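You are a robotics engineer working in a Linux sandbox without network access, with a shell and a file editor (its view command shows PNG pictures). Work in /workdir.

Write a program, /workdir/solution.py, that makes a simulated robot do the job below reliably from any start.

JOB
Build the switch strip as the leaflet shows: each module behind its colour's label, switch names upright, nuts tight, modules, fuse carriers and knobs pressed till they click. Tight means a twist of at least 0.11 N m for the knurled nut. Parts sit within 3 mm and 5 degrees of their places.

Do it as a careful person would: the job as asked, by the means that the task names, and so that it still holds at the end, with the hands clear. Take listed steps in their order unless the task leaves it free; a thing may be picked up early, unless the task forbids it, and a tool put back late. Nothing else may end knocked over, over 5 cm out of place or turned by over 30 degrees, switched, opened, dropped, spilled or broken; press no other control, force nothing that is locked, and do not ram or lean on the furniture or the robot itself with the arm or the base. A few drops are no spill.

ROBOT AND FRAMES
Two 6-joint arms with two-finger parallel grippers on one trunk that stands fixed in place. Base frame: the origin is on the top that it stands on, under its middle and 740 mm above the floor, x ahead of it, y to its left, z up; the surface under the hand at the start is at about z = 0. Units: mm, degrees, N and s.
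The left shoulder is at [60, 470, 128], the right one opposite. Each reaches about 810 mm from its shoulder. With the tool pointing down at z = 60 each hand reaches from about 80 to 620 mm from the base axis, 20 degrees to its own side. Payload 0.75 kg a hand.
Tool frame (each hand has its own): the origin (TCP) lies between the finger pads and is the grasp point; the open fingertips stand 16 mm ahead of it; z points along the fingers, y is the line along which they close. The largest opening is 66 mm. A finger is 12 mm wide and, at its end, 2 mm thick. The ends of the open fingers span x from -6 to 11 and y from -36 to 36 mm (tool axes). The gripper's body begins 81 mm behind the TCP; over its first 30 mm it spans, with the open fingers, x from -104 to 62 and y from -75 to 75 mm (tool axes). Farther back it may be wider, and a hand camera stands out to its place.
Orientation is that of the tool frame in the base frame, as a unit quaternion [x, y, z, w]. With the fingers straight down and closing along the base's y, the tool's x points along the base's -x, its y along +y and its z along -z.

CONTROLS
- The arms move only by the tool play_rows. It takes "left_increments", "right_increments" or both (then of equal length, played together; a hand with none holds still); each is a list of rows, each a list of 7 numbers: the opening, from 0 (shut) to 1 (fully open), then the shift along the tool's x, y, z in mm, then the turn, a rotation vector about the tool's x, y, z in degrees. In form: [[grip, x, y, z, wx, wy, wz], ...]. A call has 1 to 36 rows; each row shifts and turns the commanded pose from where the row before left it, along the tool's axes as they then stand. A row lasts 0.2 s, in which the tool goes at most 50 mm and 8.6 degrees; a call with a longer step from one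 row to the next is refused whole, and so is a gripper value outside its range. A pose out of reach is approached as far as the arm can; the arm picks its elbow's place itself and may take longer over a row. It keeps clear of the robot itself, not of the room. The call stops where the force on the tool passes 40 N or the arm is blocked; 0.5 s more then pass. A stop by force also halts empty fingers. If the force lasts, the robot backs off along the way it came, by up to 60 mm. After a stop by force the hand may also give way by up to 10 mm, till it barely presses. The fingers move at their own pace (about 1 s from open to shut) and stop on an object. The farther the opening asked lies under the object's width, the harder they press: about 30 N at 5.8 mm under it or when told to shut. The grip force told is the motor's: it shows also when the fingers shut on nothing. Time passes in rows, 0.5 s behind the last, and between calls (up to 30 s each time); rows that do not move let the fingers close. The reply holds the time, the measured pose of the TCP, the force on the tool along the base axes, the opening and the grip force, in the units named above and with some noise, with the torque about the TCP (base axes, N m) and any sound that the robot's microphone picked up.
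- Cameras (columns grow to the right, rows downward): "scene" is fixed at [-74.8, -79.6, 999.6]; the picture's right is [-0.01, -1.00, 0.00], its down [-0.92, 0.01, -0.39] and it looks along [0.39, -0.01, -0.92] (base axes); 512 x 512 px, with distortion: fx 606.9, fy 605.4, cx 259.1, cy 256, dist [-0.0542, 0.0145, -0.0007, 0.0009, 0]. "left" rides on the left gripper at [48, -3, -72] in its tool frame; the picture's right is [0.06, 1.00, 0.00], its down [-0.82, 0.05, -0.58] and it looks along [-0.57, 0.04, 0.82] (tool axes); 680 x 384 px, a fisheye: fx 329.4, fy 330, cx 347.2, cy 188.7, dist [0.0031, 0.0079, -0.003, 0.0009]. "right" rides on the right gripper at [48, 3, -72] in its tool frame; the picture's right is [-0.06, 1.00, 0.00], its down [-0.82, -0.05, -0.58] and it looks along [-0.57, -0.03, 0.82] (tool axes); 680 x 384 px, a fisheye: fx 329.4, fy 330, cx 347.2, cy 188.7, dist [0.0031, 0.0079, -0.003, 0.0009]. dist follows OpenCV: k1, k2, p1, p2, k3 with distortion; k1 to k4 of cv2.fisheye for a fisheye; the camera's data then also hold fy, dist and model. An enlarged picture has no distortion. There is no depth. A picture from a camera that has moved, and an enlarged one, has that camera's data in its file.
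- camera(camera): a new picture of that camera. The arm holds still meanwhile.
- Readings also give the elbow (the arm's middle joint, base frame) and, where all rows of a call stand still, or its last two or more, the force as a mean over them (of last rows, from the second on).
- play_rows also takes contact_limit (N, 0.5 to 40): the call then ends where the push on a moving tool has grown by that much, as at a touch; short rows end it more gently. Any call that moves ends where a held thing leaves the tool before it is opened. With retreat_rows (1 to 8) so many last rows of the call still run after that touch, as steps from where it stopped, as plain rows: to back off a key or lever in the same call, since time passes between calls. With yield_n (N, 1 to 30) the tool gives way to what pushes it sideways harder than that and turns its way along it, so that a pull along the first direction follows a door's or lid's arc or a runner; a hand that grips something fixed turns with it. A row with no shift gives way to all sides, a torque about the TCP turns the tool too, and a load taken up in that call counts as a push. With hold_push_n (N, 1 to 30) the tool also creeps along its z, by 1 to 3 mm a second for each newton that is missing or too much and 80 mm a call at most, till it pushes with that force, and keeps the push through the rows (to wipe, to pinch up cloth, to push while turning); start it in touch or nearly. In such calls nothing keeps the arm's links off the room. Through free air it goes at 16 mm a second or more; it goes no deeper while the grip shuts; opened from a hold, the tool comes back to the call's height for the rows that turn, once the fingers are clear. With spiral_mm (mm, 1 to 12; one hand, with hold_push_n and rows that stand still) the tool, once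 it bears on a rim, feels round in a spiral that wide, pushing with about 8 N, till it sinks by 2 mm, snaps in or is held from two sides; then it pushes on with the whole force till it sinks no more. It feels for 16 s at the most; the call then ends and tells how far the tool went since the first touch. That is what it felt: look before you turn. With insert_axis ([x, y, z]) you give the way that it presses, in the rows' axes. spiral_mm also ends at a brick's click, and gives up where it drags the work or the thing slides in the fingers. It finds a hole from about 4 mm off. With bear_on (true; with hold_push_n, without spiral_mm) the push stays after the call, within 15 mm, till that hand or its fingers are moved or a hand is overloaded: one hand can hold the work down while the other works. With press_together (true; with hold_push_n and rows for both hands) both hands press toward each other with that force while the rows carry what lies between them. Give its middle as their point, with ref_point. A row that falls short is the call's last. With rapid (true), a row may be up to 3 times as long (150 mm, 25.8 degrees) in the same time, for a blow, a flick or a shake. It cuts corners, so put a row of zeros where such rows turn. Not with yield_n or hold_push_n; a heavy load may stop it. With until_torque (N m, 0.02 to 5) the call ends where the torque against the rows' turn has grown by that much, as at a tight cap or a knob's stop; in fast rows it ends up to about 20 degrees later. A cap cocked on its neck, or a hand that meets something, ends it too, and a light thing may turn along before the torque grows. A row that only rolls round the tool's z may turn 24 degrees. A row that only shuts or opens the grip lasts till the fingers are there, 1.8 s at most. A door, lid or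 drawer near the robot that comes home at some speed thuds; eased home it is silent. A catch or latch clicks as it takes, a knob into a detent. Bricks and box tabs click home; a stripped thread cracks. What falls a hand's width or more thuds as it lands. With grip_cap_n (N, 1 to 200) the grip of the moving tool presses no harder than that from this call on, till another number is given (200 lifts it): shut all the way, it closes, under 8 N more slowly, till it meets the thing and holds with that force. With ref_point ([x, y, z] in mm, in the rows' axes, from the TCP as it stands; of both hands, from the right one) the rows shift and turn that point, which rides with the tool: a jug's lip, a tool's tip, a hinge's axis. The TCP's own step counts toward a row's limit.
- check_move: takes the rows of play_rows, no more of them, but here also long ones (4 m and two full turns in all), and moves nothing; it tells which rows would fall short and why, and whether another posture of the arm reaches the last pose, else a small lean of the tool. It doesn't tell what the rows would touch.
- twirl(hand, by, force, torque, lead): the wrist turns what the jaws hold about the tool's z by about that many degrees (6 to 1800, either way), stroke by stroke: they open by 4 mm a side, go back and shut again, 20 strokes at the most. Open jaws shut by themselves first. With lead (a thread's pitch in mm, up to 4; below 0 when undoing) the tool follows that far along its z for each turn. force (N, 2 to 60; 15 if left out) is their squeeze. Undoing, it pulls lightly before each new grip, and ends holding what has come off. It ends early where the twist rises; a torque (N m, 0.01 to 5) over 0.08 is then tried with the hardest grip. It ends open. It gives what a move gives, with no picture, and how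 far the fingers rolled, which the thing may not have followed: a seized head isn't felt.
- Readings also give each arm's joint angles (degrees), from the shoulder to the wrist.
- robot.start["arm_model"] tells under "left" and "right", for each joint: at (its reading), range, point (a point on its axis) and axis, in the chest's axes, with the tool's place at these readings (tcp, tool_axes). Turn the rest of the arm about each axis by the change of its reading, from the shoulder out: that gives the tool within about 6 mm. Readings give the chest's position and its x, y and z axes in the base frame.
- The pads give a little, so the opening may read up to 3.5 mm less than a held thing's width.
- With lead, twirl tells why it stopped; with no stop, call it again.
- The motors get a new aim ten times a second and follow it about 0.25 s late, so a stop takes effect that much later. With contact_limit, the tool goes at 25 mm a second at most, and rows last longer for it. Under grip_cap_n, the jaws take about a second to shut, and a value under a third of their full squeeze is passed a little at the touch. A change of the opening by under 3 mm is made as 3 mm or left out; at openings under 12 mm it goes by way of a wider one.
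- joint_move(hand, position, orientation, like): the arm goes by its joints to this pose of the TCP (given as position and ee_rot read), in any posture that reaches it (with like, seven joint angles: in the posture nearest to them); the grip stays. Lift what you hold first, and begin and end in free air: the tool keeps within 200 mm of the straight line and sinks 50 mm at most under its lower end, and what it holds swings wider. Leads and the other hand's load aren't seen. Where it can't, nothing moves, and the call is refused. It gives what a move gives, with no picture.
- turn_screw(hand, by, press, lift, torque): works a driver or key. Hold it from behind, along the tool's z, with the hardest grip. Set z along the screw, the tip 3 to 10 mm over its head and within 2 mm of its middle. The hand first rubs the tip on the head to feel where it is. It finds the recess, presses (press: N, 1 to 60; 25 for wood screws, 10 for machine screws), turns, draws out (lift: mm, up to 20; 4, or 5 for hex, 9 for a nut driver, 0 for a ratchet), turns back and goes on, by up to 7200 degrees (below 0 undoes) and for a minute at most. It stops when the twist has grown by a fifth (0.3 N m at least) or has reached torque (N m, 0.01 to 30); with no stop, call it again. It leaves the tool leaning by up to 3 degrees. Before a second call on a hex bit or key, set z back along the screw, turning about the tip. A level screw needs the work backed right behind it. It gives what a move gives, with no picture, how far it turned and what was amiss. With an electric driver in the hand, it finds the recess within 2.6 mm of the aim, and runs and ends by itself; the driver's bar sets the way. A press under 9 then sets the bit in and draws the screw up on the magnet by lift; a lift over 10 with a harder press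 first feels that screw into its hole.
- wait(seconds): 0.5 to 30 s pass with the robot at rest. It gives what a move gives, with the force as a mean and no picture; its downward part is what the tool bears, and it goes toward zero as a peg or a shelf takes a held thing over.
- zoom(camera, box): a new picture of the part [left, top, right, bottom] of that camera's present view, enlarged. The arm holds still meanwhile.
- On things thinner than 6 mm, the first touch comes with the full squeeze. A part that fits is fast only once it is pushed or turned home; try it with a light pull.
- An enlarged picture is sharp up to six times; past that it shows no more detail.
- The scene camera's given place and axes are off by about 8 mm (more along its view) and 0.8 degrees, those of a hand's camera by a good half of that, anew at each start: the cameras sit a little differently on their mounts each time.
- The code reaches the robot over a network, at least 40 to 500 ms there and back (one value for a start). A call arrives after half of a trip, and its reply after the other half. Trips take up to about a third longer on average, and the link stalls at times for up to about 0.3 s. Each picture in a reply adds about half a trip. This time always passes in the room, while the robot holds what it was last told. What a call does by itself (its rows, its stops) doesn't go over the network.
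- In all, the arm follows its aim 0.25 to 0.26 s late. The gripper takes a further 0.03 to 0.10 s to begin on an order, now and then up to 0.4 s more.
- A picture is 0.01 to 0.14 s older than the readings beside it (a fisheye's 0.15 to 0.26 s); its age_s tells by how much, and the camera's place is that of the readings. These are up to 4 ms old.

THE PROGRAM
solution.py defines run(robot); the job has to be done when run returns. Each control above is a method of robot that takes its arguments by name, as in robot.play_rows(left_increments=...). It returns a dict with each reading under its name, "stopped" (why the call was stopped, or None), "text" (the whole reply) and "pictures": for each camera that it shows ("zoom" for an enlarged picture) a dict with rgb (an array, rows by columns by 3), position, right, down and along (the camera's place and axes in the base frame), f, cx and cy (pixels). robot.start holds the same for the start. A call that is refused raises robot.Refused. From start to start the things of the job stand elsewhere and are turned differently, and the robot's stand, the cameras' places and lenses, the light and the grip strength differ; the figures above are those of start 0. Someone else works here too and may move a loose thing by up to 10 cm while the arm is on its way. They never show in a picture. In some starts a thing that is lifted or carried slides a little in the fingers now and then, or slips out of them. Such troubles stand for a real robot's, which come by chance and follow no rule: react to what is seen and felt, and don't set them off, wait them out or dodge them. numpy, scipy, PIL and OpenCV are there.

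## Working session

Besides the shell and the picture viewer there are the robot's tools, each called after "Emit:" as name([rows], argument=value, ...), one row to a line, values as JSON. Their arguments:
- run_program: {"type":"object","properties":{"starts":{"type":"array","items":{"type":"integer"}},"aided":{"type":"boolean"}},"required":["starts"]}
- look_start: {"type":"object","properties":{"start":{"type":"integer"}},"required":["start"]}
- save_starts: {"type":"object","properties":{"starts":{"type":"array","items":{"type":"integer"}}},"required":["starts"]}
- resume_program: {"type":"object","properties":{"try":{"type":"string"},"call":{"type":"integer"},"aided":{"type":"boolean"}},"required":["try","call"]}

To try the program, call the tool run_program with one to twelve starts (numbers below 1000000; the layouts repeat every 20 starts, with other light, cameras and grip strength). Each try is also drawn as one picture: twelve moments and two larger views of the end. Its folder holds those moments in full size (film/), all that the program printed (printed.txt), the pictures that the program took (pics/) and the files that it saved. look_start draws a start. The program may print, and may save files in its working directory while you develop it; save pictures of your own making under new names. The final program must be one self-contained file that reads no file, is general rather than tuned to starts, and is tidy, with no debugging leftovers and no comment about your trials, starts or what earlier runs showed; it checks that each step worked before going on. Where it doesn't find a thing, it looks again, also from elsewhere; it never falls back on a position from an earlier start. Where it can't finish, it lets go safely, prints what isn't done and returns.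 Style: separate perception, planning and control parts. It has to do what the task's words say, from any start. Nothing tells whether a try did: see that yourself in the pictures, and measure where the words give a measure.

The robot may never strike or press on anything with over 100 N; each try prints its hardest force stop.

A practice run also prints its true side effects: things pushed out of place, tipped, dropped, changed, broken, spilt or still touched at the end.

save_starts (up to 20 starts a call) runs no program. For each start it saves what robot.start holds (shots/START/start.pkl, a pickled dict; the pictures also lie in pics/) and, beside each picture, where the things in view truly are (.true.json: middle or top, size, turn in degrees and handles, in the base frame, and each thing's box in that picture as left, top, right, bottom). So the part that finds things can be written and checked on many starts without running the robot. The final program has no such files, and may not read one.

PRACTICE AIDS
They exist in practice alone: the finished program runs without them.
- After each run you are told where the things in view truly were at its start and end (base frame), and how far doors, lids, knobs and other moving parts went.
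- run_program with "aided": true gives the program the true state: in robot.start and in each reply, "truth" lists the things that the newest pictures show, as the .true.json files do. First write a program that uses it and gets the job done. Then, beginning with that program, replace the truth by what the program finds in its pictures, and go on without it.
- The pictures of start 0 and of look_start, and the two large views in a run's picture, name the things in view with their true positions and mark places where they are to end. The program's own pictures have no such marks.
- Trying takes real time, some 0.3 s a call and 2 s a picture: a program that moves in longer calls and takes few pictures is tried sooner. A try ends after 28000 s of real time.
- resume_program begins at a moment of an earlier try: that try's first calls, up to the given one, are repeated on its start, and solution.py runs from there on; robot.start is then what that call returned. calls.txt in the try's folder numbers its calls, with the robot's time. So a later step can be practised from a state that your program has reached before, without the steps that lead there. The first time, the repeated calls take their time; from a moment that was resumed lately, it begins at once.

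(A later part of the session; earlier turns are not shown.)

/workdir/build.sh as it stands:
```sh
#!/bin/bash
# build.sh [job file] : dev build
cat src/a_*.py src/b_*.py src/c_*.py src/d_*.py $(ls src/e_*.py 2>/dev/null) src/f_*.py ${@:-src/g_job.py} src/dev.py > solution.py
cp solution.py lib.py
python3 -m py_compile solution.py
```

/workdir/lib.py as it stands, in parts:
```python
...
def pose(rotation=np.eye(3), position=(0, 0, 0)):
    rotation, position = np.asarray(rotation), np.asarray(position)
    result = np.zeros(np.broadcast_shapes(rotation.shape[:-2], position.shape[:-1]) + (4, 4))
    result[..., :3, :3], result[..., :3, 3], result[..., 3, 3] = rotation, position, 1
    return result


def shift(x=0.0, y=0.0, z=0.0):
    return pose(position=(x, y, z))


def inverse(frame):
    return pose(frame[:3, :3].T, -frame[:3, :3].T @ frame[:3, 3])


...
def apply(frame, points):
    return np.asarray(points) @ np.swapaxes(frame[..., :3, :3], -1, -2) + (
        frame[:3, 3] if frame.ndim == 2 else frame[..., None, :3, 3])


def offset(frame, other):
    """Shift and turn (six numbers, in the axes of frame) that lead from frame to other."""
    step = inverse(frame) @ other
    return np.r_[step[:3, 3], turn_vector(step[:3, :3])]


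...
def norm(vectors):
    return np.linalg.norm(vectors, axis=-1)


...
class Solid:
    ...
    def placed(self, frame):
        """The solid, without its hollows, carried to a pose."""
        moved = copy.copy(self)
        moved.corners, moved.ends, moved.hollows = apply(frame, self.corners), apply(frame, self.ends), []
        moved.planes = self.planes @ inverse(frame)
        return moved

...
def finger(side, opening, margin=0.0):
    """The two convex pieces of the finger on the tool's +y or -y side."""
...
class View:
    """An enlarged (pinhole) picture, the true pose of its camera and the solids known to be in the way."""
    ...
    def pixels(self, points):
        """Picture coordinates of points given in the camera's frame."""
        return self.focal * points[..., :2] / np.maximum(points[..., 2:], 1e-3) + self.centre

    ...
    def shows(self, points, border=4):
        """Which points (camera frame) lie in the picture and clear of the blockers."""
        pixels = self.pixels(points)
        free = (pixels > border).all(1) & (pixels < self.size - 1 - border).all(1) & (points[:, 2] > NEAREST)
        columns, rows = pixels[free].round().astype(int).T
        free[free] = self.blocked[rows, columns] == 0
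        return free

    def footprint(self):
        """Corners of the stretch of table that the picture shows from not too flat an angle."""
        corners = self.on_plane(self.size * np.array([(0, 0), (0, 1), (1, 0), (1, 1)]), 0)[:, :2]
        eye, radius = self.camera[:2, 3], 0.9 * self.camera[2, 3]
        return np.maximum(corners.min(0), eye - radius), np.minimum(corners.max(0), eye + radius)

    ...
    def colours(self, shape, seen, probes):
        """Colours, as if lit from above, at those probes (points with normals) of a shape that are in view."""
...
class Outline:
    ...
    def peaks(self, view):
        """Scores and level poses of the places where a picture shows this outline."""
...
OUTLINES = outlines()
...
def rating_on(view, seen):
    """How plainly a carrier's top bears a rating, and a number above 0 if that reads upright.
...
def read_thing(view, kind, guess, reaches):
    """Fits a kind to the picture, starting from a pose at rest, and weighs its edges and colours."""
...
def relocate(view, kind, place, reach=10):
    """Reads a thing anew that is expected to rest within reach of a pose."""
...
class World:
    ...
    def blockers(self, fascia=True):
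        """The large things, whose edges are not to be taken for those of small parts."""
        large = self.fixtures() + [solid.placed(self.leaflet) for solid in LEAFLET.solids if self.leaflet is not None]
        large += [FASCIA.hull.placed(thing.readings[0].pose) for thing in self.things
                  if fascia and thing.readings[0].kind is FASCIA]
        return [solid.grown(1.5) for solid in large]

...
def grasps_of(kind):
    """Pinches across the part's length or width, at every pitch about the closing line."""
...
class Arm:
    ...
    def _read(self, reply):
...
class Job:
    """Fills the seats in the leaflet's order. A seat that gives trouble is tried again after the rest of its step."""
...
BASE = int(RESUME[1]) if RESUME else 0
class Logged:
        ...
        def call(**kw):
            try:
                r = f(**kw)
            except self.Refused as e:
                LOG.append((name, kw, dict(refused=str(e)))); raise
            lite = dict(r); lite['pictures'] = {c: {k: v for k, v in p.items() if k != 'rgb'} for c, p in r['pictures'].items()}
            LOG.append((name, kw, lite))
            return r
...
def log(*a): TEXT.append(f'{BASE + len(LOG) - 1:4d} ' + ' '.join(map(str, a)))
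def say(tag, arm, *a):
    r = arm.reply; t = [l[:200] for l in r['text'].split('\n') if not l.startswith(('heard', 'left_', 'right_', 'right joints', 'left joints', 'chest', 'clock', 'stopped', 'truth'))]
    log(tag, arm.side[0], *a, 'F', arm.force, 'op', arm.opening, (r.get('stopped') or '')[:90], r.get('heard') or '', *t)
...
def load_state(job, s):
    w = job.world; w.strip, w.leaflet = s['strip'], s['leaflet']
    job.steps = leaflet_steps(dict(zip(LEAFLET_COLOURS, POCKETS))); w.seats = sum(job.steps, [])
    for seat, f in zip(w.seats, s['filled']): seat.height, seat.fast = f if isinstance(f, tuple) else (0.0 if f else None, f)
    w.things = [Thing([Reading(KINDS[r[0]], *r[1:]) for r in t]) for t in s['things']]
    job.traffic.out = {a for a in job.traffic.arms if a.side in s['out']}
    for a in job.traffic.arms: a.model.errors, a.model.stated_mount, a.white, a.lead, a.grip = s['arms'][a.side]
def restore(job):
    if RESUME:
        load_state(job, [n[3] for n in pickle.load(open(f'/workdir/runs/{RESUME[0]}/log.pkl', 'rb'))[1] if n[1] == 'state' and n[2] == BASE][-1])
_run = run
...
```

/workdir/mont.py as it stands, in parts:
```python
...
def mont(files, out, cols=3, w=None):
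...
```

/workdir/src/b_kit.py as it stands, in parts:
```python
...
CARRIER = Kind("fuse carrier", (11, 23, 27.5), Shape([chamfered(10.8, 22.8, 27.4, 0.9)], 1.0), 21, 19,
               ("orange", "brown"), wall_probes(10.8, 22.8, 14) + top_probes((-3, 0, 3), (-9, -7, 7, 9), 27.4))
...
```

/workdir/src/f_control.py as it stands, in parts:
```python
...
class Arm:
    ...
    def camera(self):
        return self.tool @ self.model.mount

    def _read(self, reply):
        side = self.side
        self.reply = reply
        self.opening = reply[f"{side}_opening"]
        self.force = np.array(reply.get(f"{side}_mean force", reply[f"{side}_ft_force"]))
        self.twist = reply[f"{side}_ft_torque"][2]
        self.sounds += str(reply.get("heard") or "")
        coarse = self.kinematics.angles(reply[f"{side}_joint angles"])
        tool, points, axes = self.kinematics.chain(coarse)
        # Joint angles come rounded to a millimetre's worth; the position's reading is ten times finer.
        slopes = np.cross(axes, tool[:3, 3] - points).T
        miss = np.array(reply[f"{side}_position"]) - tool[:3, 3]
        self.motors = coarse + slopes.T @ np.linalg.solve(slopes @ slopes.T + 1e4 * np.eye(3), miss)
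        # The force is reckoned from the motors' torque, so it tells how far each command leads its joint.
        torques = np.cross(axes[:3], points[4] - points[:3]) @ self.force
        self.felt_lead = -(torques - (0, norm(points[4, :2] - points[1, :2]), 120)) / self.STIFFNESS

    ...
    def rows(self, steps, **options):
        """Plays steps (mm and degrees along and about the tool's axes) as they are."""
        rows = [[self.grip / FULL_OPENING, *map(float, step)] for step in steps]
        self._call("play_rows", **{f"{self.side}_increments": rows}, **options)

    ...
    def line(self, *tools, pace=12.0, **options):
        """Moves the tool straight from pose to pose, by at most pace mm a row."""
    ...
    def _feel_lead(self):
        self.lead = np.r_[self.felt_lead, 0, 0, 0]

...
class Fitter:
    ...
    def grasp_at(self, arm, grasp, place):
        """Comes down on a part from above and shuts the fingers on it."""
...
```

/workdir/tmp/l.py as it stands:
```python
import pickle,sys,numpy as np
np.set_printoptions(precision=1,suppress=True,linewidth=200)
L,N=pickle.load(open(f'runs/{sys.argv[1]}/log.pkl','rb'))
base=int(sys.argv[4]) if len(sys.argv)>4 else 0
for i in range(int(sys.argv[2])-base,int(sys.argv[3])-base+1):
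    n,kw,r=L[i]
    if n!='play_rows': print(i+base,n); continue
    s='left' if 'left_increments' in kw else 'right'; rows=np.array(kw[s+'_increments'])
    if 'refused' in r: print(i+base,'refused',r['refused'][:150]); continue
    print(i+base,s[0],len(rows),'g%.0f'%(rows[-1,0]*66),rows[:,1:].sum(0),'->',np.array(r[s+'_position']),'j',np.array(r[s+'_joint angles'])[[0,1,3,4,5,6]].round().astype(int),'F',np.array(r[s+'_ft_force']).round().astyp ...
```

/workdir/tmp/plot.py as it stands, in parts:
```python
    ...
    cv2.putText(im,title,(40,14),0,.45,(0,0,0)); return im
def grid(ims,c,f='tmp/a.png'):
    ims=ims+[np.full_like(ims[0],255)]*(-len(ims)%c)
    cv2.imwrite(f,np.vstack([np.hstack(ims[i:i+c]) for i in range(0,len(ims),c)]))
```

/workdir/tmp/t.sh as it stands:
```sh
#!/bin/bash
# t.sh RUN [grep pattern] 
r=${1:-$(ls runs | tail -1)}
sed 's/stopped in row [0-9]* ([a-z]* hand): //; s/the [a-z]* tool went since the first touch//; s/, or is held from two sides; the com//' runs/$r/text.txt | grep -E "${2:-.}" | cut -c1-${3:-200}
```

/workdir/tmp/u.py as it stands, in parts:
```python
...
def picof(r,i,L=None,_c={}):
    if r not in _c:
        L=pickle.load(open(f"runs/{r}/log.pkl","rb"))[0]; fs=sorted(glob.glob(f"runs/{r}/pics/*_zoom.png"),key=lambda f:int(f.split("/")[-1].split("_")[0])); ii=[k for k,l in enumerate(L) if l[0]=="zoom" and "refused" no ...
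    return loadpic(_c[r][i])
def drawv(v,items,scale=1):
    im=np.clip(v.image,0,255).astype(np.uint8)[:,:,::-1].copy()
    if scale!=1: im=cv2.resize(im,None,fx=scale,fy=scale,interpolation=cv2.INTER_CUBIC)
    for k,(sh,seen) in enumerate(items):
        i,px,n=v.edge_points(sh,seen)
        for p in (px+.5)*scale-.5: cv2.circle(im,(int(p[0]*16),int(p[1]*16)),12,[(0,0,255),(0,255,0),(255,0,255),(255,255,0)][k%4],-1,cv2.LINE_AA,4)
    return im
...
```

```bash
cd /workdir && tmp/t.sh 030_start9 "" 170 | sed -n '/ 5[5-7][0-9] /p' | tail -9; python3 tmp/l.py 030_start9 570 576;  python3 tmp/l.py 030_start9 588 596; python3 - <<'E'
import pickle
L,N=pickle.load(open('/workdir/runs/030_start9/log.pkl','rb'))
print([(i,l[2]['heard']) for i,l in enumerate(L) if l[2].get('heard')])
for i in (593,594): print(L[i][1])
E
```

```text
 560 held 0.79 [ 0.4 -0.  -1.2  0.1 -0.2  0.4]
 563 lined r [-0.1  0.7 20.9  0.3  0.   0.1] F [-4.8 -7.2 -0.1] op 21.8  
 564 touch r [ 0.7  1.6 15.3  0.4 -0.   0.2] F [-0.1  0.9  3. ] op 21.8  
 565 felt r [ 1.3  2.4 14.4  0.6  1.4  0.3] F [-0.3  1.1  6.1] op 22.1   : [0.5, -1.8, -1.1]
 566 felt r [ 0.6 11.4 14.  -0.   1.1  1.4] F [-2.3  0.3  6.1] op 22.1   : [9.6, 0.8, -0.3]
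 568 held 0.80 [-0.5  0.2 -0.   0.6  1.   0. ]
 570 lined r [-0.4 -0.1 22.9  0.3  0.1 -0.3] F [ 0.8 -0.2  2.9] op 22.1  
 571 touch r [-0.2  0.2 15.2 -0.1  0.2  0.3] F [-0.2  1.4  5.3] op 22.1  
 572 felt r [-0.  -0.5 -0.5  0.2  1.3  0.9] F [0.7 2.6 5.4] op 22.1 it sank and bears again  : [-0.7, -0.9, -15.9]
570 r 7 g0 [ 3.2 -2.6  6.2  0.3  0.2 -0.2] -> [304.9 -81.6  87.8] j [ 59  25  81  -2  76 146] F [1 0 3] op 22.1  
571 r 7 g0 [-2.1  3.9  8.1  0.3  0.1 -0.3] -> [305.4 -81.9  80.1] j [ 58  26  82  -2  75 145] F [-1  2  4] op 22.1  
572 r 2 g0 [0. 0. 0. 0. 0. 0.] -> [304.3 -82.7  64.1] j [ 58  26  85  -1  71 144] F [0 1 3] op 22.1 stopped in row 2 (right hand): it sank and bears again, or is held from two side 
573 r 2 g0 [ 0.  0. -0. -0.  0.  0.] -> [304.3 -82.7  64.1] j [ 58  26  85  -1  71 144] F [0 1 2] op 22.1  
574 r 1 g32 [0. 0. 0. 0. 0. 0.] -> [304.2 -82.5  64.1] j [ 58  26  85  -1  71 144] F [0 1 0] op 32.0  
575 r 4 g32 [  2.6   3.3 -40.7  -1.4   1.7   0.4] -> [306.7 -80.1  95.8] j [ 58  24  82  -1  75 144] F [ 2  1 -3] op 32.0  
576 r 4 g32 [-2.9 -5.7 17.1  1.  -2.6  0.4] -> [304.  -81.7  92.8] j [ 59  24  82  -2  75 145] F [1 0 3] op 32.0  
588 r 7 g12 [-0.5  1.3  8.2 -0.4  0.   0.7] -> [306.2 -82.2  71.6] j [ 58  26  84  -2  72 145] F [0 0 5] op 11.9  
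589 r 5 g12 [-4.8 -6.9 20.1  1.8 -2.5 -0.6] -> [306.2 -82.3  71.6] j [ 58  26  84  -2  72 145] F [ 0  1 22] op 11.9  
590 r 4 g12 [-2.4 -2.   8.7  0.9 -1.  -0.1] -> [306.2 -82.4  71.7] j [ 58  25  84  -2  72 145] F [ 1  2 28] op 11.9  
591 r 4 g12 [-2.3 -1.9  8.2  0.7 -0.9  0.1] -> [306.2 -82.2  71.3] j [ 58  25  84  -2  72 145] F [0 1 2] op 11.9 stopped in row 4 (right hand): the force on the tool passed its limit at 40 N (t 
592 r 15 g12 [ 22.8  18.4 -82.3  -7.1  10.    0.3] -> [317.2 -65.2 145.2] j [ 58  19  81  -2  71 145] F [ 2  1 -5] op 11.9  
593 refused row 1 steps farther than a row can; nothing moved
594 refused row 1 steps farther than a row can; nothing moved
595 refused row 1 steps farther than a row can; nothing moved
596 refused row 1 steps farther than a row can; nothing moved
[(80, 'snap'), (132, 'snap'), (169, 'snap'), (220, 'snap'), (282, 'snap'), (337, 'snap'), (405, 'snap'), (436, 'snap'), (486, 'snap')]
{'right_increments': [[0.18181818181818182, 11.886901954295098, 8.950484376468125, -70.29123734293631, -4.525596736950803, 6.118739368270019, -0.2752467869831272], [0.18181818181818182, -4.163820897509638, -3.3425007373490416, 0.39758103812845036, 1.5932324941785931, -2.320305208739921, -0.10705043021848394], [0.18181818181818182, -4.10761102827361, -3.34641121041966, 0.655356866351056, 1.5944129523362762, -2.3195420437521457, -0.10900299884275987], [0.18181818181818182, -4.0414517533920105, -3.342310384656855, 0.9101328381780007, 1.5953463530882923, -2.3188641887645836, -0.11111352716962242], [0.18181818181818182, -1.8336845067549064, -1.7741403328678302, 9.883992808137847, 0.36985877456633276, -0.5098362490090559, -0.06622184909444638], [0.18181818181818182, 0.2951771675067647, -0.07716790171656385, 5.779071617944524, 0.003711134131483647, 0.003474370462904157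, -0.03778390021859681], [0.18181818181818182, 0.2966700712112953, -0.07788886770680392, 5.777987310637357, 0.0042144710350527905, 0.003823207416344465, -0.037363759149372455], [0.18181818181818182, 0.2980920703537606, -0.07851392591004469, 5.776935854674704, 0.004703850494826434, 0.004162350686071979, -0.036944625219710016], [0.18181818181818182, 0.29944625802332325, -0.0790449282566783, 5.775916344309664, 0.005179655779930892, 0.004492043859008255, -0.03652562176822804], [0.18181818181818182, 0.30073537839908226, -0.07948351394333031, 5.774928047371972, 0.005642191099269478, 0.004812476923644948, -0.0361059670462835], [0.18181818181818182, 0.3019618672239375, -0.07983113944050046, 5.773970385021201, 0.006091690773474672, 0.005123792479147764, -0.03568496503890627], [0.18181818181818182, 0.3031278867429279, -0.08008910504474898, 5.773042914094191, 0.006528327232269801, 0.005426091156516124, -0.035261997762258294], [0.18181818181818182, 0.3042353560756794, -0.08025857854590868, 5.772145311586087, 0.0069522180469915665, 0.0057194363936402025, -0.03483651877235343], [0.18181818181818182, 0.30528597779535005, -0.08034061647106228, 5.771277360892952, 0.007363432167945359, 0.006003858678051212, -0.03440804766935249], [0.18181818181818182, 0.0, 0.0, 0.0, 0.0, 0.0, 0.0], [0.18181818181818182, 0.0, 0.0, 0.0, 0.0, 0.0, 0.0]]}
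{'right_increments': [[0.18181818181818182, 13.911626042469706, 13.261705675597113, -89.69427322972504, -6.785201392186888, 9.544011309519583, 0.3855017112328744], [0.18181818181818182, 0.8108503167624832, 0.9310888414082115, -7.400472622873394, -0.011367221440715537, -0.008778401333516705, 0.046600442474155006], [0.18181818181818182, 0.0, 0.0, 0.0, 0.0, 0.0, 0.0]]}
```

```bash
cd /workdir && python3 - <<'E'
import pickle,re,glob
L,N=pickle.load(open('/workdir/runs/030_start9/log.pkl','rb'))
print([l for l in L[591][2]['text'].split('\n') if 'force' in l and 'left' not in l[:5]])
for r in sorted(glob.glob('runs/0[23][09]_start*/text.txt'))[1:]:
    out=[]; cur=None
    for l in open(r):
        if '==' in l: cur=[l.split('== ')[1].split(' at')[0][:13]] if ' fit ' in l and ('carrier' in l or 'lamp' in l) else None; out+=[cur] if cur else []
        m=re.match(r'\s*\d+ (touch|felt|bear\d+) \w \[([^\]]*)\] F \[([^\]]*)\]',l)
        if m and cur: cur.append('%s%.1f(%.0f)%s'%(m[1][0],abs(float(m[2].split()[2])),float(m[3].split()[2]),'!' if 'snap' in l else ''))
    print(r[5:-9],' | '.join(' '.join(c) for c in out))
E
```

```text
['right_ft_force: [0.1, 1.0, 1.8]', 'right_mean force: [2.96, 5.37, 37.28]', 'right_gripper_force: 0.0', 'stopped in row 4 (right hand): the force on the tool passed its limit at 40 N (the readings are from after the stop); the commanded pose is now the measured one']
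029_start1 white pilot l t19.2(3) f1.4(6) b1.4(21) b0.7(26)! | orange fuse c t14.6(3) f5.5(6) b4.4(21) b0.4(27)! | brown fuse ca t15.2(7) f8.7(6) b4.6(16) b0.3(23)!
029_start2 white pilot l t21.7(9) f1.3(6) b0.0(24)! | orange fuse c t13.6(3) f3.6(6) b4.6(18) b0.1(20)! | brown fuse ca t13.9(3) f5.4(6) b4.5(17) b0.0(19)!
029_start3 white pilot l t18.9(3) f1.8(6) b0.1(20)!
030_start4 white pilot l t19.8(4) f0.3(6)! | orange fuse c t13.5(3) f3.9(6) b5.7(18) b1.1(19)! | brown fuse ca t15.6(4) f9.3(6) b2.7(13) b0.9(22)!
030_start5 white pilot l t18.1(3) f1.3(6) b0.3(18)! | orange fuse c t15.3(5) f9.3(6) b0.1(12)! | brown fuse ca t13.8(4) f2.9(6) b0.1(14)!
030_start6 white pilot l t19.2(3) f1.4(6) b0.0(22)! | orange fuse c t13.9(3) f4.0(6) b0.3(13)! | brown fuse ca t14.7(5) f13.9(6) f13.7(6) t13.9(4) f5.5(6) b3.9(18) b1.0(26)!
030_start7 white pilot l t19.3(5) f1.7(5) b0.1(20)! | orange fuse c t15.6(9) f9.7(6) b0.3(14)! | brown fuse ca t14.7(4) f3.9(6) b0.4(13)!
030_start8 white pilot l t19.5(3) f1.2(6) b0.4(17)! | orange fuse c t14.4(8) f9.1(6) b0.1(13)! | brown fuse ca t13.9(3) f6.1(6) b4.0(18) b0.1(23)!
030_start9 white pilot l t18.3(3) f1.3(6) b0.7(21)! | orange fuse c t15.3(3) f14.4(6) f14.0(6) t15.2(5) f0.5(5) b0.7(21) b0.7(27) b0.7(30) b0.6(34) b0.4(21) b0.6(27)
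```

```bash
cd /workdir && python3 - <<'E'
from tmp.ed import *
sub(DEV,"if n[1] == 'state' and n[2] == BASE][-1])","if n[1] == 'state' and n[2] <= BASE][-1])")
sub(C,'''        self.force = np.array(reply.get(f"{side}_mean force", reply[f"{side}_ft_force"]))''','''        self.force = np.array(not reply["stopped"] and reply.get(f"{side}_mean force") or reply[f"{side}_ft_force"])''')
sub(C,'not reply["stopped"] and','not reply.get("stopped") and')
E
cat > e9.py <<'E'
def run(robot):
    job = Job(robot); restore(job); arm = job.traffic.arms[0]; arm._feel_lead(); arm.grip = 12
    seat = job.steps[4][0]; goal = job.world.strip @ seat.place
    g = [g for g in grasps_of(CARRIER) if g.fits]
    grasp = min(g, key=lambda g: norm(offset(goal @ g.tool, arm.tool)[3:])); tool = goal @ grasp.tool
    T = lambda: [(t['centre'], t['yaw']) for t in arm.reply.get('truth', []) if 'orange fuse c' in t['name']]
    arm.line(shift(z=16) @ tool); job.fitter.grasp_at(arm, grasp, goal)
    for k in range(14):
        arm.rows([[0, 0, -2, 0, 0, 0], [0] * 6, [0] * 6]); say('pull', arm, offset(tool, arm.tool) / U, T())
        if offset(tool, arm.tool)[2] < -9: break
    for k in range(20):
        arm.rows([[0, 0, 2.5, 0, 0, 0], [0] * 6, [0] * 6]); say('push', arm, offset(tool, arm.tool) / U, T())
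        if arm.force[2] > 26 or 'snap' in arm.sounds: break
E
echo "030_start9 588" > resume.txt; ./build.sh e9.py; grep -c . runs/030_start9/calls.txt; sed -n '586,590p' runs/030_start9/calls.txt | cut -c1-100
```

```text
592
586 1336.4 s play_rows
587 1337.6 s play_rows
588 1339.7 s play_rows
589 1341.3 s play_rows
590 1342.8 s play_rows
```

Emit:
resume_program(try="030_start9", call=588, aided=true)

```text
start 9: the program ran to its end; ended at 1340 s after 0 calls; force stops 0; side effects: strip hood carrier is still touched; picture: runs/031_start9/film.png
truly, at the start (base frame, mm): brass fascia middle [389.0, -220.0, 7.0], turned 93.0 degrees; red switch module middle [297.0, -328.0, 20.0], turned -67.0 degrees; yellow switch module middle [375.0, 37.0, 20.0], turned -55.0 degrees; blue switch module middle [135.0, 78.0, 20.0], turned -113.0 degrees; green switch module middle [207.0, 63.0, 12.0], turned -32.0 degrees; white pilot lamp middle [169.0, -336.0, 12.0], turned 173.0 degrees; orange fuse holder middle [355.0, 126.0, 12.0], turned 26.0 degrees; brown fuse holder middle [229.0, -470.0, 12.0], turned 67.0 degrees; black dimmer module middle [232.0, -320.0, 30.0], turned -105.0 degrees; teal dimmer module middle [292.0, 174.0, 30.0], turned -117.0 degrees; orange fuse carrier middle [127.0, -165.0, 6.0], turned 96.0 degrees; brown fuse carrier middle [226.0, -261.0, 14.0], turned -68.0 degrees; knurled nut middle [193.0, -12.0, 5.0], turned -73.0 degrees; knurled nut middle [244.0, -47.0, 5.0], turned 73.0 degrees; dimmer knob middle [241.0, -127.0, 9.0], turned -78.0 degrees; dimmer knob middle [161.0, -113.0, 9.0], turned -109.0 degrees
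truly, at the end (base frame, mm): brass fascia middle [300.0, -100.0, 37.0], turned 90.0 degrees; red switch module middle [300.0, -16.0, 28.0], turned -90.0 degrees; yellow switch module middle [300.0, -44.0, 28.0], turned -90.0 degrees; blue switch module middle [300.0, -156.0, 28.0], turned -90.0 degrees; green switch module middle [300.0, -184.0, 28.0], turned -90.0 degrees; white pilot lamp middle [300.0, -100.0, 28.0], turned 90.0 degrees; orange fuse holder middle [300.0, -72.0, 26.0], turned -89.0 degrees; brown fuse holder middle [300.0, -128.0, 26.0], turned 89.0 degrees; black dimmer module middle [300.0, 30.0, 38.0], turned 90.0 degrees; teal dimmer module middle [300.0, -230.0, 38.0], turned -90.0 degrees; orange fuse carrier middle [300.0, -72.0, 41.0], turned -89.0 degrees; brown fuse carrier middle [226.0, -261.0, 14.0], turned -68.0 degrees; knurled nut middle [193.0, -12.0, 5.0], turned -73.0 degrees; knurled nut middle [244.0, -47.0, 5.0], turned 73.0 degrees; dimmer knob middle [241.0, -127.0, 9.0], turned -78.0 degrees; dimmer knob middle [161.0, -113.0, 9.0], turned -109.0 degrees
Traceback (most recent call last):
  File "solution.py", line 1979, in run
    _run(Logged(robot))
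    ~~~~^^^^^^^^^^^^^^^
  File "solution.py", line 1907, in run
    job = Job(robot); restore(job); arm = job.traffic.arms[0]; arm._feel_lead(); arm.grip = 12
          ^^^
NameError: name 'Job' is not defined

cpu 0
```

```bash
cd /workdir && tmp/t.sh "" "" 150
```

```text
(no output)
```

```bash
cd /workdir && ./build.sh src/g_job.py e9.py
```

```text
(no output)
```

Emit:
resume_program(try="030_start9", call=588, aided=true)

```text
start 9: the program ran to its end; ended at 1384 s after 35 calls; force stops 0; side effects: strip hood carrier is still touched; picture: runs/032_start9/film.png
truly, at the start (base frame, mm): brass fascia middle [389.0, -220.0, 7.0], turned 93.0 degrees; red switch module middle [297.0, -328.0, 20.0], turned -67.0 degrees; yellow switch module middle [375.0, 37.0, 20.0], turned -55.0 degrees; blue switch module middle [135.0, 78.0, 20.0], turned -113.0 degrees; green switch module middle [207.0, 63.0, 12.0], turned -32.0 degrees; white pilot lamp middle [169.0, -336.0, 12.0], turned 173.0 degrees; orange fuse holder middle [355.0, 126.0, 12.0], turned 26.0 degrees; brown fuse holder middle [229.0, -470.0, 12.0], turned 67.0 degrees; black dimmer module middle [232.0, -320.0, 30.0], turned -105.0 degrees; teal dimmer module middle [292.0, 174.0, 30.0], turned -117.0 degrees; orange fuse carrier middle [127.0, -165.0, 6.0], turned 96.0 degrees; brown fuse carrier middle [226.0, -261.0, 14.0], turned -68.0 degrees; knurled nut middle [193.0, -12.0, 5.0], turned -73.0 degrees; knurled nut middle [244.0, -47.0, 5.0], turned 73.0 degrees; dimmer knob middle [241.0, -127.0, 9.0], turned -78.0 degrees; dimmer knob middle [161.0, -113.0, 9.0], turned -109.0 degrees
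truly, at the end (base frame, mm): brass fascia middle [300.0, -100.0, 37.0], turned 90.0 degrees; red switch module middle [300.0, -16.0, 28.0], turned -90.0 degrees; yellow switch module middle [300.0, -44.0, 28.0], turned -90.0 degrees; blue switch module middle [300.0, -156.0, 28.0], turned -90.0 degrees; green switch module middle [300.0, -184.0, 28.0], turned -90.0 degrees; white pilot lamp middle [300.0, -100.0, 28.0], turned 90.0 degrees; orange fuse holder middle [300.0, -72.0, 26.0], turned -89.0 degrees; brown fuse holder middle [300.0, -128.0, 26.0], turned 89.0 degrees; black dimmer module middle [300.0, 30.0, 38.0], turned 90.0 degrees; teal dimmer module middle [300.0, -230.0, 38.0], turned -90.0 degrees; orange fuse carrier middle [300.0, -71.0, 41.0], turned -89.0 degrees; brown fuse carrier middle [226.0, -261.0, 14.0], turned -68.0 degrees; knurled nut middle [193.0, -12.0, 5.0], turned -73.0 degrees; knurled nut middle [244.0, -47.0, 5.0], turned 73.0 degrees; dimmer knob middle [241.0, -127.0, 9.0], turned -78.0 degrees; dimmer knob middle [161.0, -113.0, 9.0], turned -109.0 degrees
cpu 0
```

```bash
cd /workdir && tmp/t.sh "" "" 150
```

```text
 595 shut r [-0.8  0.1  1.2  0.3 -0.2 -0.1] F [-2.4 -3.1  2.5] op 21.8  
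 596 pull r [-1.1 -0.1  1.3  0.3 -0.3 -0.1] [([300.0, -72.0, 41.0], -90.0)] F [-2.5 -2.6  0.3] op 21.8  
 597 pull r [-1.  -0.2  1.3  0.4 -0.2 -0.1] [([300.0, -73.0, 41.0], -89.0)] F [-2.2 -2.1 -1.4] op 21.8  
 598 pull r [-1.1 -0.3 -0.4  0.5 -0.4 -0.2] [([300.0, -73.0, 43.0], -89.0)] F [-3.1 -4.1 -2.4] op 21.8  
 599 pull r [-1.1 -0.2 -0.5  0.5 -0.4 -0.1] [([300.0, -73.0, 43.0], -89.0)] F [-0.7 -0.5 -2.8] op 21.8  
 600 pull r [-0.9 -0.2 -1.   0.5 -0.4 -0.2] [([300.0, -73.0, 44.0], -89.0)] F [-0.6 -0.1 -4.6] op 21.8  
 601 pull r [-0.8 -0.3 -2.9  0.6 -0.6 -0.2] [([300.0, -73.0, 45.0], -89.0)] F [-1.4 -1.5 -3.6] op 21.8  
 602 pull r [-0.9 -0.2 -3.8  0.7 -0.7 -0.2] [([300.0, -73.0, 47.0], -89.0)] F [-0.9 -0.7 -4.2] op 21.8  
 603 pull r [-1.  -0.3 -5.   0.8 -0.8 -0.2] [([300.0, -73.0, 48.0], -89.0)] F [-0.4  0.3 -4.7] op 21.8  
 604 pull r [-0.9 -0.1 -5.9  0.8 -0.8 -0.2] [([300.0, -73.0, 49.0], -89.0)] F [ 0.6  0.8 -5.2] op 21.8  
 605 pull r [-1.1 -0.1 -6.8  0.9 -1.  -0.1] [([300.0, -73.0, 49.0], -89.0)] F [ 0.8  2.  -5.4] op 21.8  
 606 pull r [-1.  -0.1 -9.2  1.  -1.1 -0.2] [([300.0, -73.0, 52.0], -89.0)] F [-0.   0.9 -4.7] op 21.8  
 607 push r [-1.  -0.1 -9.2  1.  -1.1 -0.2] [([300.0, -73.0, 52.0], -89.0)] F [ 1.5  2.  -2.4] op 21.8  
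 608 push r [-0.6  0.1 -9.2  0.9 -1.  -0.2] [([300.0, -72.0, 52.0], -89.0)] F [ 1.7  3.5 -0.8] op 21.8  
 609 push r [-0.4  0.6 -7.9  0.8 -0.9 -0.1] [([300.0, -72.0, 51.0], -89.0)] F [2.9 5.  1.4] op 21.8  
 610 push r [-0.2  0.7 -7.   0.7 -0.7 -0.1] [([300.0, -72.0, 50.0], -89.0)] F [1.6 3.7 1.9] op 21.8  
 611 push r [-0.3  0.4 -4.7  0.6 -0.6 -0.1] [([300.0, -72.0, 47.0], -89.0)] F [2.3 3.9 1.2] op 21.8  
 612 push r [-0.4  0.4 -3.7  0.6 -0.5 -0.1] [([300.0, -72.0, 46.0], -89.0)] F [1.7 3.1 1.7] op 21.8  
 613 push r [-0.4  0.5 -2.5  0.5 -0.4 -0.1] [([300.0, -72.0, 45.0], -89.0)] F [1.  2.1 2.3] op 21.8  
 614 push r [-0.2  0.4 -1.4  0.4 -0.3 -0.1] [([300.0, -72.0, 44.0], -89.0)] F [0.1 1.  2.8] op 21.8  
 615 push r [-0.5  0.5  0.6  0.4 -0.2 -0.1] [([300.0, -72.0, 42.0], -89.0)] F [-0.2  0.2  3.4] op 21.8  
 616 push r [-0.2  0.5  1.1  0.3 -0.1 -0.2] [([300.0, -72.0, 42.0], -89.0)] F [2.  3.6 9.1] op 21.8  
 617 push r [-0.2  0.5  1.1  0.2  0.  -0.2] [([300.0, -72.0, 42.0], -89.0)] F [ 1.2  3.2 11.7] op 21.8  
 618 push r [-0.1  0.5  1.2  0.2  0.1 -0.1] [([300.0, -72.0, 41.0], -89.0)] F [-1.7 -1.1 13. ] op 21.8  
 619 push r [ 0.1  0.5  1.3 -0.   0.5 -0.1] [([300.0, -72.0, 41.0], -89.0)] F [-1.9 -1.  16.9] op 21.8  
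 620 push r [ 0.2  0.5  1.4 -0.1  0.5 -0.1] [([300.0, -71.0, 41.0], -89.0)] F [-2.2 -2.2 19.1] op 21.8  
 621 push r [ 0.3  0.6  1.5 -0.1  0.7 -0.1] [([300.0, -71.0, 41.0], -89.0)] F [-3.5 -4.1 21.4] op 21.8  
 622 push r [ 0.1  0.3  1.5 -0.2  0.9 -0.2] [([300.0, -71.0, 41.0], -89.0)] F [-3.4 -3.8 24.2] op 22.1  
 623 push r [ 0.3  0.3  1.9 -0.3  1.  -0.2] [([300.0, -71.0, 41.0], -89.0)] F [-4.1 -4.8 26.5] op 22.1  
```

```bash
cd /workdir && python3 - <<'E'
import pickle,numpy as np
np.set_printoptions(precision=1,suppress=True)
L,N=pickle.load(open('/workdir/runs/032_start9/log.pkl','rb'))
print([t for t in L[-1][2]['truth'] if 'orange fuse c' in t['name']])
for r,lo,hi in (('030_start9',500,562),('030_start5',600,760)):
    L,N=pickle.load(open(f'/workdir/runs/{r}/log.pkl','rb'))
    for n in N:
        if n[1]=='inspect' and lo<n[0]<hi: print(r,n[0],n[6],[[(x[0][-5:],x[1][2,2].round(),round(x[2],2),{k:round(v) for k,v in x[3].items()}) for x in t[:4]] for t in n[7]])
E
tmp/t.sh 030_start9 "==|reloc|held" 120 | tail -8;  tmp/t.sh 030_start5 "==|reloc|held|down" 120 | awk '$1>600&&$1<760'
```

```text
[{'name': 'orange fuse carrier', 'centre': [300.0, -71.0, 41.0], 'size': [11.0, 23.0, 27.0], 'yaw': -89.0, 'tilt': 179, 'foot_top_z': [28.0, 55.0]}]
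030_start9 515 [ 131.7 -162.9    5.4] [[('rrier', np.float64(-0.0), 0.8, {'orange': 94, 'brown': 0}), ('rrier', np.float64(0.0), 0.7, {'orange': 74, 'brown': -20})]]
030_start9 532 [ 108.3 -152.4    5.4] [[('rrier', np.float64(0.0), 0.72, {'orange': 70, 'brown': -22}), ('rrier', np.float64(0.0), 0.81, {'orange': 67, 'brown': -15})]]
030_start9 551 [  93.4 -153.    13.8] [[('rrier', np.float64(1.0), 0.96, {'orange': 57, 'brown': -65}), ('rrier', np.float64(-1.0), 0.9, {'orange': 51, 'brown': 51})]]
030_start5 628 [ 119.8 -184.6    5.5] [[('rrier', np.float64(-0.0), 0.79, {'orange': 82, 'brown': -18}), ('rrier', np.float64(0.0), 0.53, {'orange': 45, 'brown': -53})]]
030_start5 646 [ 135.  -180.    13.8] [[('rrier', np.float64(1.0), 0.91, {'orange': 96, 'brown': -25}), ('rrier', np.float64(-1.0), 0.51, {'orange': -1, 'brown': -1})]]
030_start5 676 [ 256.1 -254.6   13.8] []
030_start5 680 [ 258.  -253.8   13.7] []
030_start5 752 [218.9 -97.2   5. ] [[('nut', np.float64(1.0), 0.78, {'steel': 75})]]
 525 held 0.90 [ 0.8 -0.1 -1.3  0.1 -1.8 -0.4]
 532 == orange fuse carrier at -28 mm stage 4.4 r [ 107.1 -151.5    5.9] [  93.4 -153.     0. ] pitch 45 F [ 1.1 -6.4 -0
 535 relocate 0.74 [ 0.   0.1 -0.6 -0.3 -0.4 -0. ] {'orange': 70, 'brown': 41}
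 544 held 0.80 [ 0.5  0.   0.6 -0.   0.2 -0. ]
 551 == orange fuse carrier at -28 mm fit 0.0 r [  93.3 -153.4   13.9] [307.9 -72.9  27.5] pitch 0 F [ 2.2  8.3 -0.8] op
 553 relocate 0.84 [ 0.1  0.1 -0.6  0.2 -0.6 -0. ] {'orange': 45, 'brown': -30}
 560 held 0.79 [ 0.4 -0.  -1.2  0.1 -0.2  0.4]
 568 held 0.80 [-0.5  0.2 -0.   0.6  1.   0. ]
 601 held 0.84 [ 0.2 -0.  -0.5 -0.4  0.3  0.2]
 612 == orange fuse carrier at -28 mm stage 7.2 r [ 121.  -198.3    5.5] [ 132.3 -190.4    5.4] pitch 8 F [-2.4 -5.3 -0.
 614 relocate 0.79 [-0.  -0.  -0.6  0.1 -0.   0.1] {'orange': 68, 'brown': -19}
 621 held 0.84 [ 3.1  0.2  0.5  0.1 -2.4 -0.5]
 624 down r [ 1.2 -1.   1.3  0.2 -0.5 -0.3] F [0.8 1.1 3.4] op 21.8  
 628 == orange fuse carrier at -28 mm stage 4.2 r [ 118.3 -182.6    5.6] [ 135. -180.    0.] pitch 38 F [ 1.  -6.2 -1.4]
 630 relocate 0.78 [-0.  -0.1  0.3  0.  -0.1  0.1] {'orange': 59, 'brown': -28}
 639 held 0.85 [-2.  -0.  -1.1 -0.2  0.4  0.1]
 642 down r [ 0.5 -0.6 -0.7 -0.1 -0.1  0.1] F [-2.   0.7  3.3] op 21.8  
 646 == orange fuse carrier at -28 mm fit 0.0 r [ 132.4 -178.9   13.8] [ 300.  -122.6   27.5] pitch 0 F [-3.4 -4.7 -1.8]
 649 relocate 0.93 [-0.2  0.2 -0.4  0.3 -0.6  0.1] {'orange': 112, 'brown': 5}
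 657 held 0.91 [ 0.4 -0.2 -0.6 -0.2  0.2 -0.7]
 752 == steel nut at -130 mm fit 0.0 r [218.8 -98.6   4.8] [300.8 -20.6  44.5] pitch 0 F [ 5.2 -1.2  3.2] op 65.5  
 755 relocate 0.70 [ 0.2 -0.4  0.1 -0.  -0.  -0.3] {'steel': 82}
```

```bash
cd /workdir && rm resume.txt; ./build.sh; cat > tmp/v.py <<'E'
# v.py RUN:call[:x,y,z[:half]] ... crops of zoom pictures
from tmp.u import *
ims=[]
for a in sys.argv[1:]:
    a=a.split(':'); r,i=a[0],int(a[1]); p=picof(r,i); im=p['rgb'][:,:,::-1].copy()
    if len(a)>2:
        L,N=pickle.load(open(f'runs/{r}/log.pkl','rb')); n=[n for n in N if n[0]==i and n[1]!='state'][0]
        cam,mid=(n[3],n[6]) if n[1]=='inspect' else (n[3],n[4][:3,3])
        c=View(p,cam).pixels(apply(inverse(cam),mid)); h=int(a[2])
        im=cv2.getRectSubPix(im,(2*h,2*h),tuple(map(float,c)))
    im=cv2.resize(im,(400,400),interpolation=cv2.INTER_CUBIC); cv2.putText(im,r[4:]+':'+a[1],(5,20),0,.6,(0,0,0),2); ims.append(im)
mont(ims,'tmp/a.png',min(4,len(ims)),400)
E
python3 -m tmp.v 030_start9:515:110 030_start9:532:110 030_start9:551:110 030_start9:553:200 030_start5:676:110 030_start5:680:110 030_start5:628:110 030_start5:646:110
```

```text
(no output)
```

View /workdir/tmp/a.png

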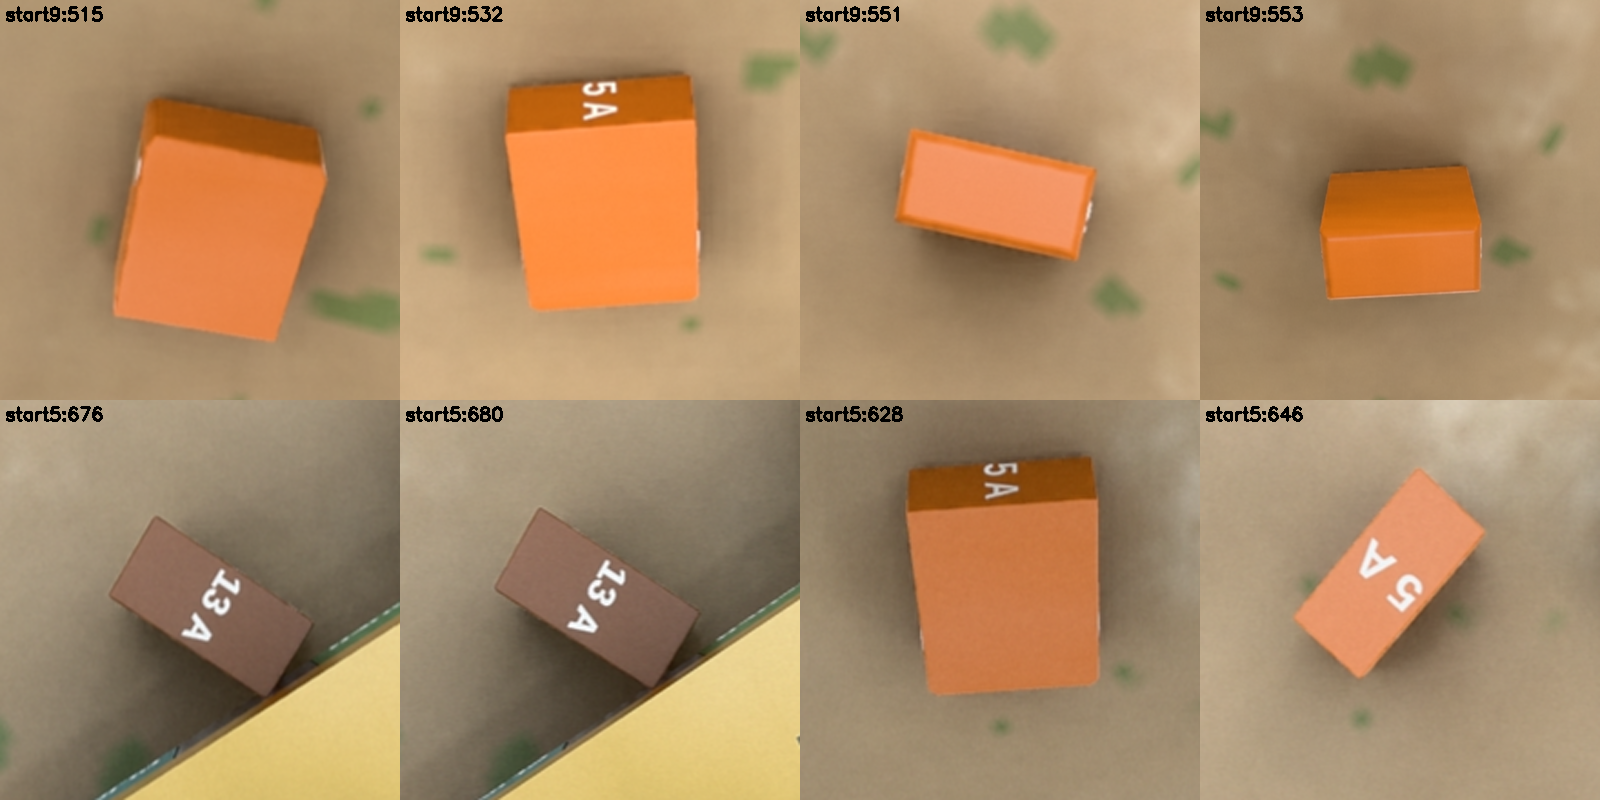

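```bash
cd /workdir && cat > tmp/w.py <<'E'
from tmp.u import *
import lib
_R={}
def run_of(r):
    if r not in _R: _R[r]=pickle.load(open(f'runs/{r}/log.pkl','rb'))
    return _R[r]
def job_at(r,i):
    L,N=run_of(r)
    class R: start=L[0][2]
    job=Job(R); load_state(job,[n[3] for n in N if n[1]=='state' and n[2]<=i][-1])
    for a in job.traffic.arms: a._read([l[2] for l in L[:i+1] if l[0] in('play_rows','start') and 'refused' not in l[2]][-1])
    return job
def view_at(r,i,blockers=True):
    L,N=run_of(r); job=job_at(r,i); arm=[a for a in job.traffic.arms if a.side==L[i][1]['camera']][0]
    fingers=[p.placed(arm.tool) for s in(-1,1) for p in finger(s,arm.opening,1.0)]
    return View(picof(r,i),arm.camera,fingers+(job.world.blockers() if blockers else []),arm.white),job,arm
def show(rs): return ' | '.join('%s z%.0f %.2f %s'%(x.kind.name[-7:],x.pose[2,2],x.support,{k:round(v) for k,v in x.scores.items()}) for x in rs)
def truth_at(r,i):
    L,N=run_of(r); return L[i][2].get('truth',[])
E
cat > tmp/q3.py <<'E'
from tmp.w import *
for r,i,mid in (('030_start9',532,(108,-152,5)),('030_start9',515,(131,-163,5)),('030_start9',551,(93,-153,14)),('030_start5',676,(256,-254,14))):
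    v,job,arm=view_at(r,i); back=inverse(v.camera); print(r,i,'white',v.white)
    for o in OUTLINES:
        for sc,pl in o.peaks(v):
            if norm(pl[:2,3]-mid[:2])<8 and o.rests[0][0] is CARRIER:
                print('  peak %.2f'%sc,pl[:3,3],o.height,'shows',v.shows(apply(back@pl,o.rim)).mean())
                for k,rest in o.rests:
                    x=read_thing(v,k,pl@rest,(10,6,3,2)); seen=back@x.pose; s=inverse(seen)[:3,3]-k.size*Z
                    print('     ',show([x]),x.middle,'sight %.2f'%(s[2]/norm(s)),np.array(rating_on(v,seen)),v.colours(k.shape,seen,k.paint).mean(0)*10)
E
python3 -m tmp.q3
```

```text
030_start9 532 white [0.4 0.4 0.4]
  peak 0.48 [ 101.6 -152.7    0. ] 10.900000000000006 shows 1.0
      carrier z0 0.41 {'orange': 20, 'brown': -74} [ 102.6 -152.1    5.7] sight -0.56 [2. 2.] [23.5  7.1  1.6]
      carrier z0 0.42 {'orange': -75, 'brown': -101} [ 102.  -152.1    5.7] sight 0.45 [7.7 1.7] [22.3 12.9  6.9]
  peak 0.62 [ 107.9 -151.4    0. ] 10.900000000000006 shows 1.0
      carrier z0 0.72 {'orange': 70, 'brown': -22} [ 107.1 -151.5    5.9] sight -0.58 [ 6.6 -1.1] [23.4  7.   1.5]
      carrier z0 0.81 {'orange': 67, 'brown': -15} [ 108.3 -151.4    5.7] sight 0.48 [162.    0.4] [24.8  6.3  0.4]
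030_start9 515 white [0.3 0.3 0.3]
  peak 0.66 [ 135. -166.    0.] 10.900000000000006 shows 1.0
      carrier z0 0.70 {'orange': 74, 'brown': -20} [ 134.7 -166.4    5.4] sight 0.48 [41.4 -0.3] [22.9  5.9  0.7]
      carrier z-0 0.80 {'orange': 94, 'brown': 0} [ 134.7 -166.1    5.5] sight -0.58 [11.2  0.9] [25.1  7.6  2.3]
030_start9 551 white [0.4 0.4 0.4]
  peak 0.69 [  92.9 -153.1    0. ] 27.5 shows 1.0
      carrier z1 0.96 {'orange': 57, 'brown': -65} [  93.3 -153.4   13.9] sight 1.00 [6.2 1.1] [22.   7.8  3.6]
      carrier z-1 0.90 {'orange': 51, 'brown': 51} [  93.3 -153.4   13.8] sight -1.00 [ 5.6 -1.3] [nan nan nan]
  peak 0.38 [  89.2 -156.8    0. ] 10.900000000000006 shows 1.0
      carrier z0 0.35 {'orange': -24, 'brown': -40} [  89.4 -157.5    5.4] sight -0.04 [48.7 -0.3] [15.6  7.1  3.9]
      carrier z-0 0.34 {'orange': -24, 'brown': -40} [  89.4 -157.6    5.4] sight -0.11 [9.1 1.4] [15.6  7.   3.8]
  peak 0.40 [  97.9 -150.6    0. ] 10.900000000000006 shows 1.0
      carrier z-0 0.37 {'orange': -25, 'brown': -31} [  97.6 -150.3    5.4] sight -0.05 [6.8 0.7] [13.3  5.3  2.4]
      carrier z0 0.38 {'orange': -24, 'brown': -29} [  97.6 -150.3    5.4] sight -0.10 [45.7 -0.2] [13.3  5.3  2.4]
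  peak 0.55 [  92.9 -153.1    0. ] 22.900000000000006 shows 1.0
      carrier z0 0.55 {'orange': 42, 'brown': -64} [  92.2 -152.    11.4] sight -0.10 [21.9  0.9] [22.1  7.8  3.6]
      carrier z-0 0.53 {'orange': 40, 'brown': -66} [  92.2 -152.    11.4] sight -0.06 [16.9 -1.2] [22.   7.8  3.6]
030_start5 676 white [0.4 0.4 0.4]/workdir/tmp/q3.py:10: RuntimeWarning: Mean of empty slice.
  print('     ',show([x]),x.middle,'sight %.2f'%(s[2]/norm(s)),np.array(rating_on(v,seen)),v.colours(k.shape,seen,k.paint).mean(0)*10)
numpy/_core/_methods.py:136: RuntimeWarning: invalid value encountered in divide
  ret = um.true_divide(
```

```bash
cd /workdir && cat > tmp/q3.py <<'E'
from tmp.w import *
ims=[]
for r,i,mid in (('030_start5',676,(256,-254,14)),('030_start5',680,(256,-254,14))):
    v,job,arm=view_at(r,i); back=inverse(v.camera); print(v.camera[:3,3],v.footprint())
    im=drawv(v,[(CARRIER.shape,back@t.readings[0].pose) for t in job.world.things if t.readings[0].kind is CARRIER]); im[v.blocked>0]//=2; ims.append(im)
    for o in OUTLINES:
        for sc,pl in o.peaks(v):
            if norm(pl[:2,3]-mid[:2])<15: print('  peak %.2f'%sc,pl[:3,3],o.height,o.rests[0][0].name)
    for t in job.world.things:
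        if norm(t.middle-mid)<20: print(show([relocate(v,CARRIER,t.readings[0].pose)]))
for i in (1150,1186,1193):
    ims.append(cv2.imread(f'runs/030_start5/o{i}_relocate.jpg'))
mont(ims,'tmp/a.png',5,380)
E
python3 -m tmp.q3; tmp/t.sh 030_start5 "" 140 | awk '$1>1090' | grep -E "==|reloc|!!|held" 
```

```text
[ 260.2 -252.8  189.9] (array([ 154.2, -397.6]), array([ 396.5, -151.5]))
carrier z1 0.82 {'orange': -13, 'brown': 79}
[ 263.3 -253.4  188.9] (array([ 156.4, -398.1]), array([ 400.2, -151.3]))
carrier z1 0.84 {'orange': -12, 'brown': 80}
1092 !!!! brown fuse carrier at +28 mm it is nowhere to be seen
1100 == brown fuse carrier at +28 mm stage 6.9 r [ 258.  -254.1   13.7] [ 233.  -229.1    0. ] pitch 22 F [-0.1  1.3  3.1] op 65.9  
1103 relocate 0.80 [ 0.4 -0.1  0.  -0.  -0.   0.9] {'orange': -20, 'brown': 80}
1111 held 1.00 [ 0.1 -0.2 -0.4  2.1 -0.  -0.6]
1118 == brown fuse carrier at +28 mm fit 0.0 r [ 232.5 -227.6   13.7] [ 299.6 -178.6   27.5] pitch 0 F [ 0.5  0.2 -4.4] op 65.5  
1120 relocate 0.92 [-0.3  0.3 -0.1  0.3  0.3 -0.4] {'orange': 76, 'brown': 114}
1128 held 0.87 [-0.3 -0.3 -1.6 -0.3 -1.1 -0.6]
1148 == brass knob at -130 mm fit 1.0 r [ 256.7 -201.3    8.9] [300.8 -20.6  57. ] pitch 0 F [-0.2  1.4  2.3] op 65.9  
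1150 relocate 0.47 [ 0.1 -0.1 -0.  -0.1 -0.  -0. ] {'brass': 23}
1150 !!!! brass knob at -130 mm it is no longer where it was
1153 == brass knob at +130 mm fit 0.0 r [181.4 -35.8   8.9] [ 298.8 -280.6   57. ] pitch 0 F [4.4 4.5 0.7] op 65.9  
1155 relocate 0.85 [-0.2 -0.3 -0.1 -0.1 -0.2  2.6] {'brass': 59}
1163 held 0.93 [ 1.  -0.  -1.9 -0.3 -0.2  0. ]
1184 == brass knob at -130 mm fit 1.0 r [ 256.8 -201.     9. ] [300.8 -20.6  57. ] pitch 0 F [ 5.7  7.  -1.1] op 65.5  
1186 relocate 0.33 [-0.8 -0.7  0.   0.   0.   0.1] {'brass': 5}
1186 !!!! brass knob at -130 mm it is no longer where it was
1191 == brass knob at -130 mm fit 3.0 r [ 256.7 -201.4    9. ] [300.8 -20.6  57. ] pitch 0 F [ 5.   6.3 -0.7] op 65.5  
1193 relocate 0.50 [ 0.3 -0.1 -0.1  0.  -0.   1.9] {'brass': 26}
1193 !!!! brass knob at -130 mm it is no longer where it was
1198 == brass knob at -130 mm stage 3.2 r [ 257.  -201.3    9. ] [ 232.  -201.3    0. ] pitch 15 F [ 5.6  7.4 -1.3] op 65.5  
1198 !!!! brass knob at -130 mm no free way
1203 == brass knob at -130 mm stage 3.3 r [ 257. -201.    9.] [ 232. -201.    0.] pitch 23 F [ 5.7  7.1 -0.6] op 65.5  
1205 relocate 0.76 [-0.4 -0.7  0.   0.1  0.  -0. ] {'brass': -12}
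1213 held 0.90 [ 0.3 -0.1 -2.  -0.4 -0.7  0.1]
1220 == brass knob at -130 mm fit 0.0 r [ 231.7 -200.4    9. ] [300.8 -20.6  57. ] pitch 0 F [4.5 6.  0. ] op 65.9  
1222 relocate 0.81 [-0.2 -0.3 -0.1  0.2 -0.1 -1.3] {'brass': 51}
1229 held 0.89 [ 0.3 -0.  -0.6 -0.3  0.  -0. ]
```

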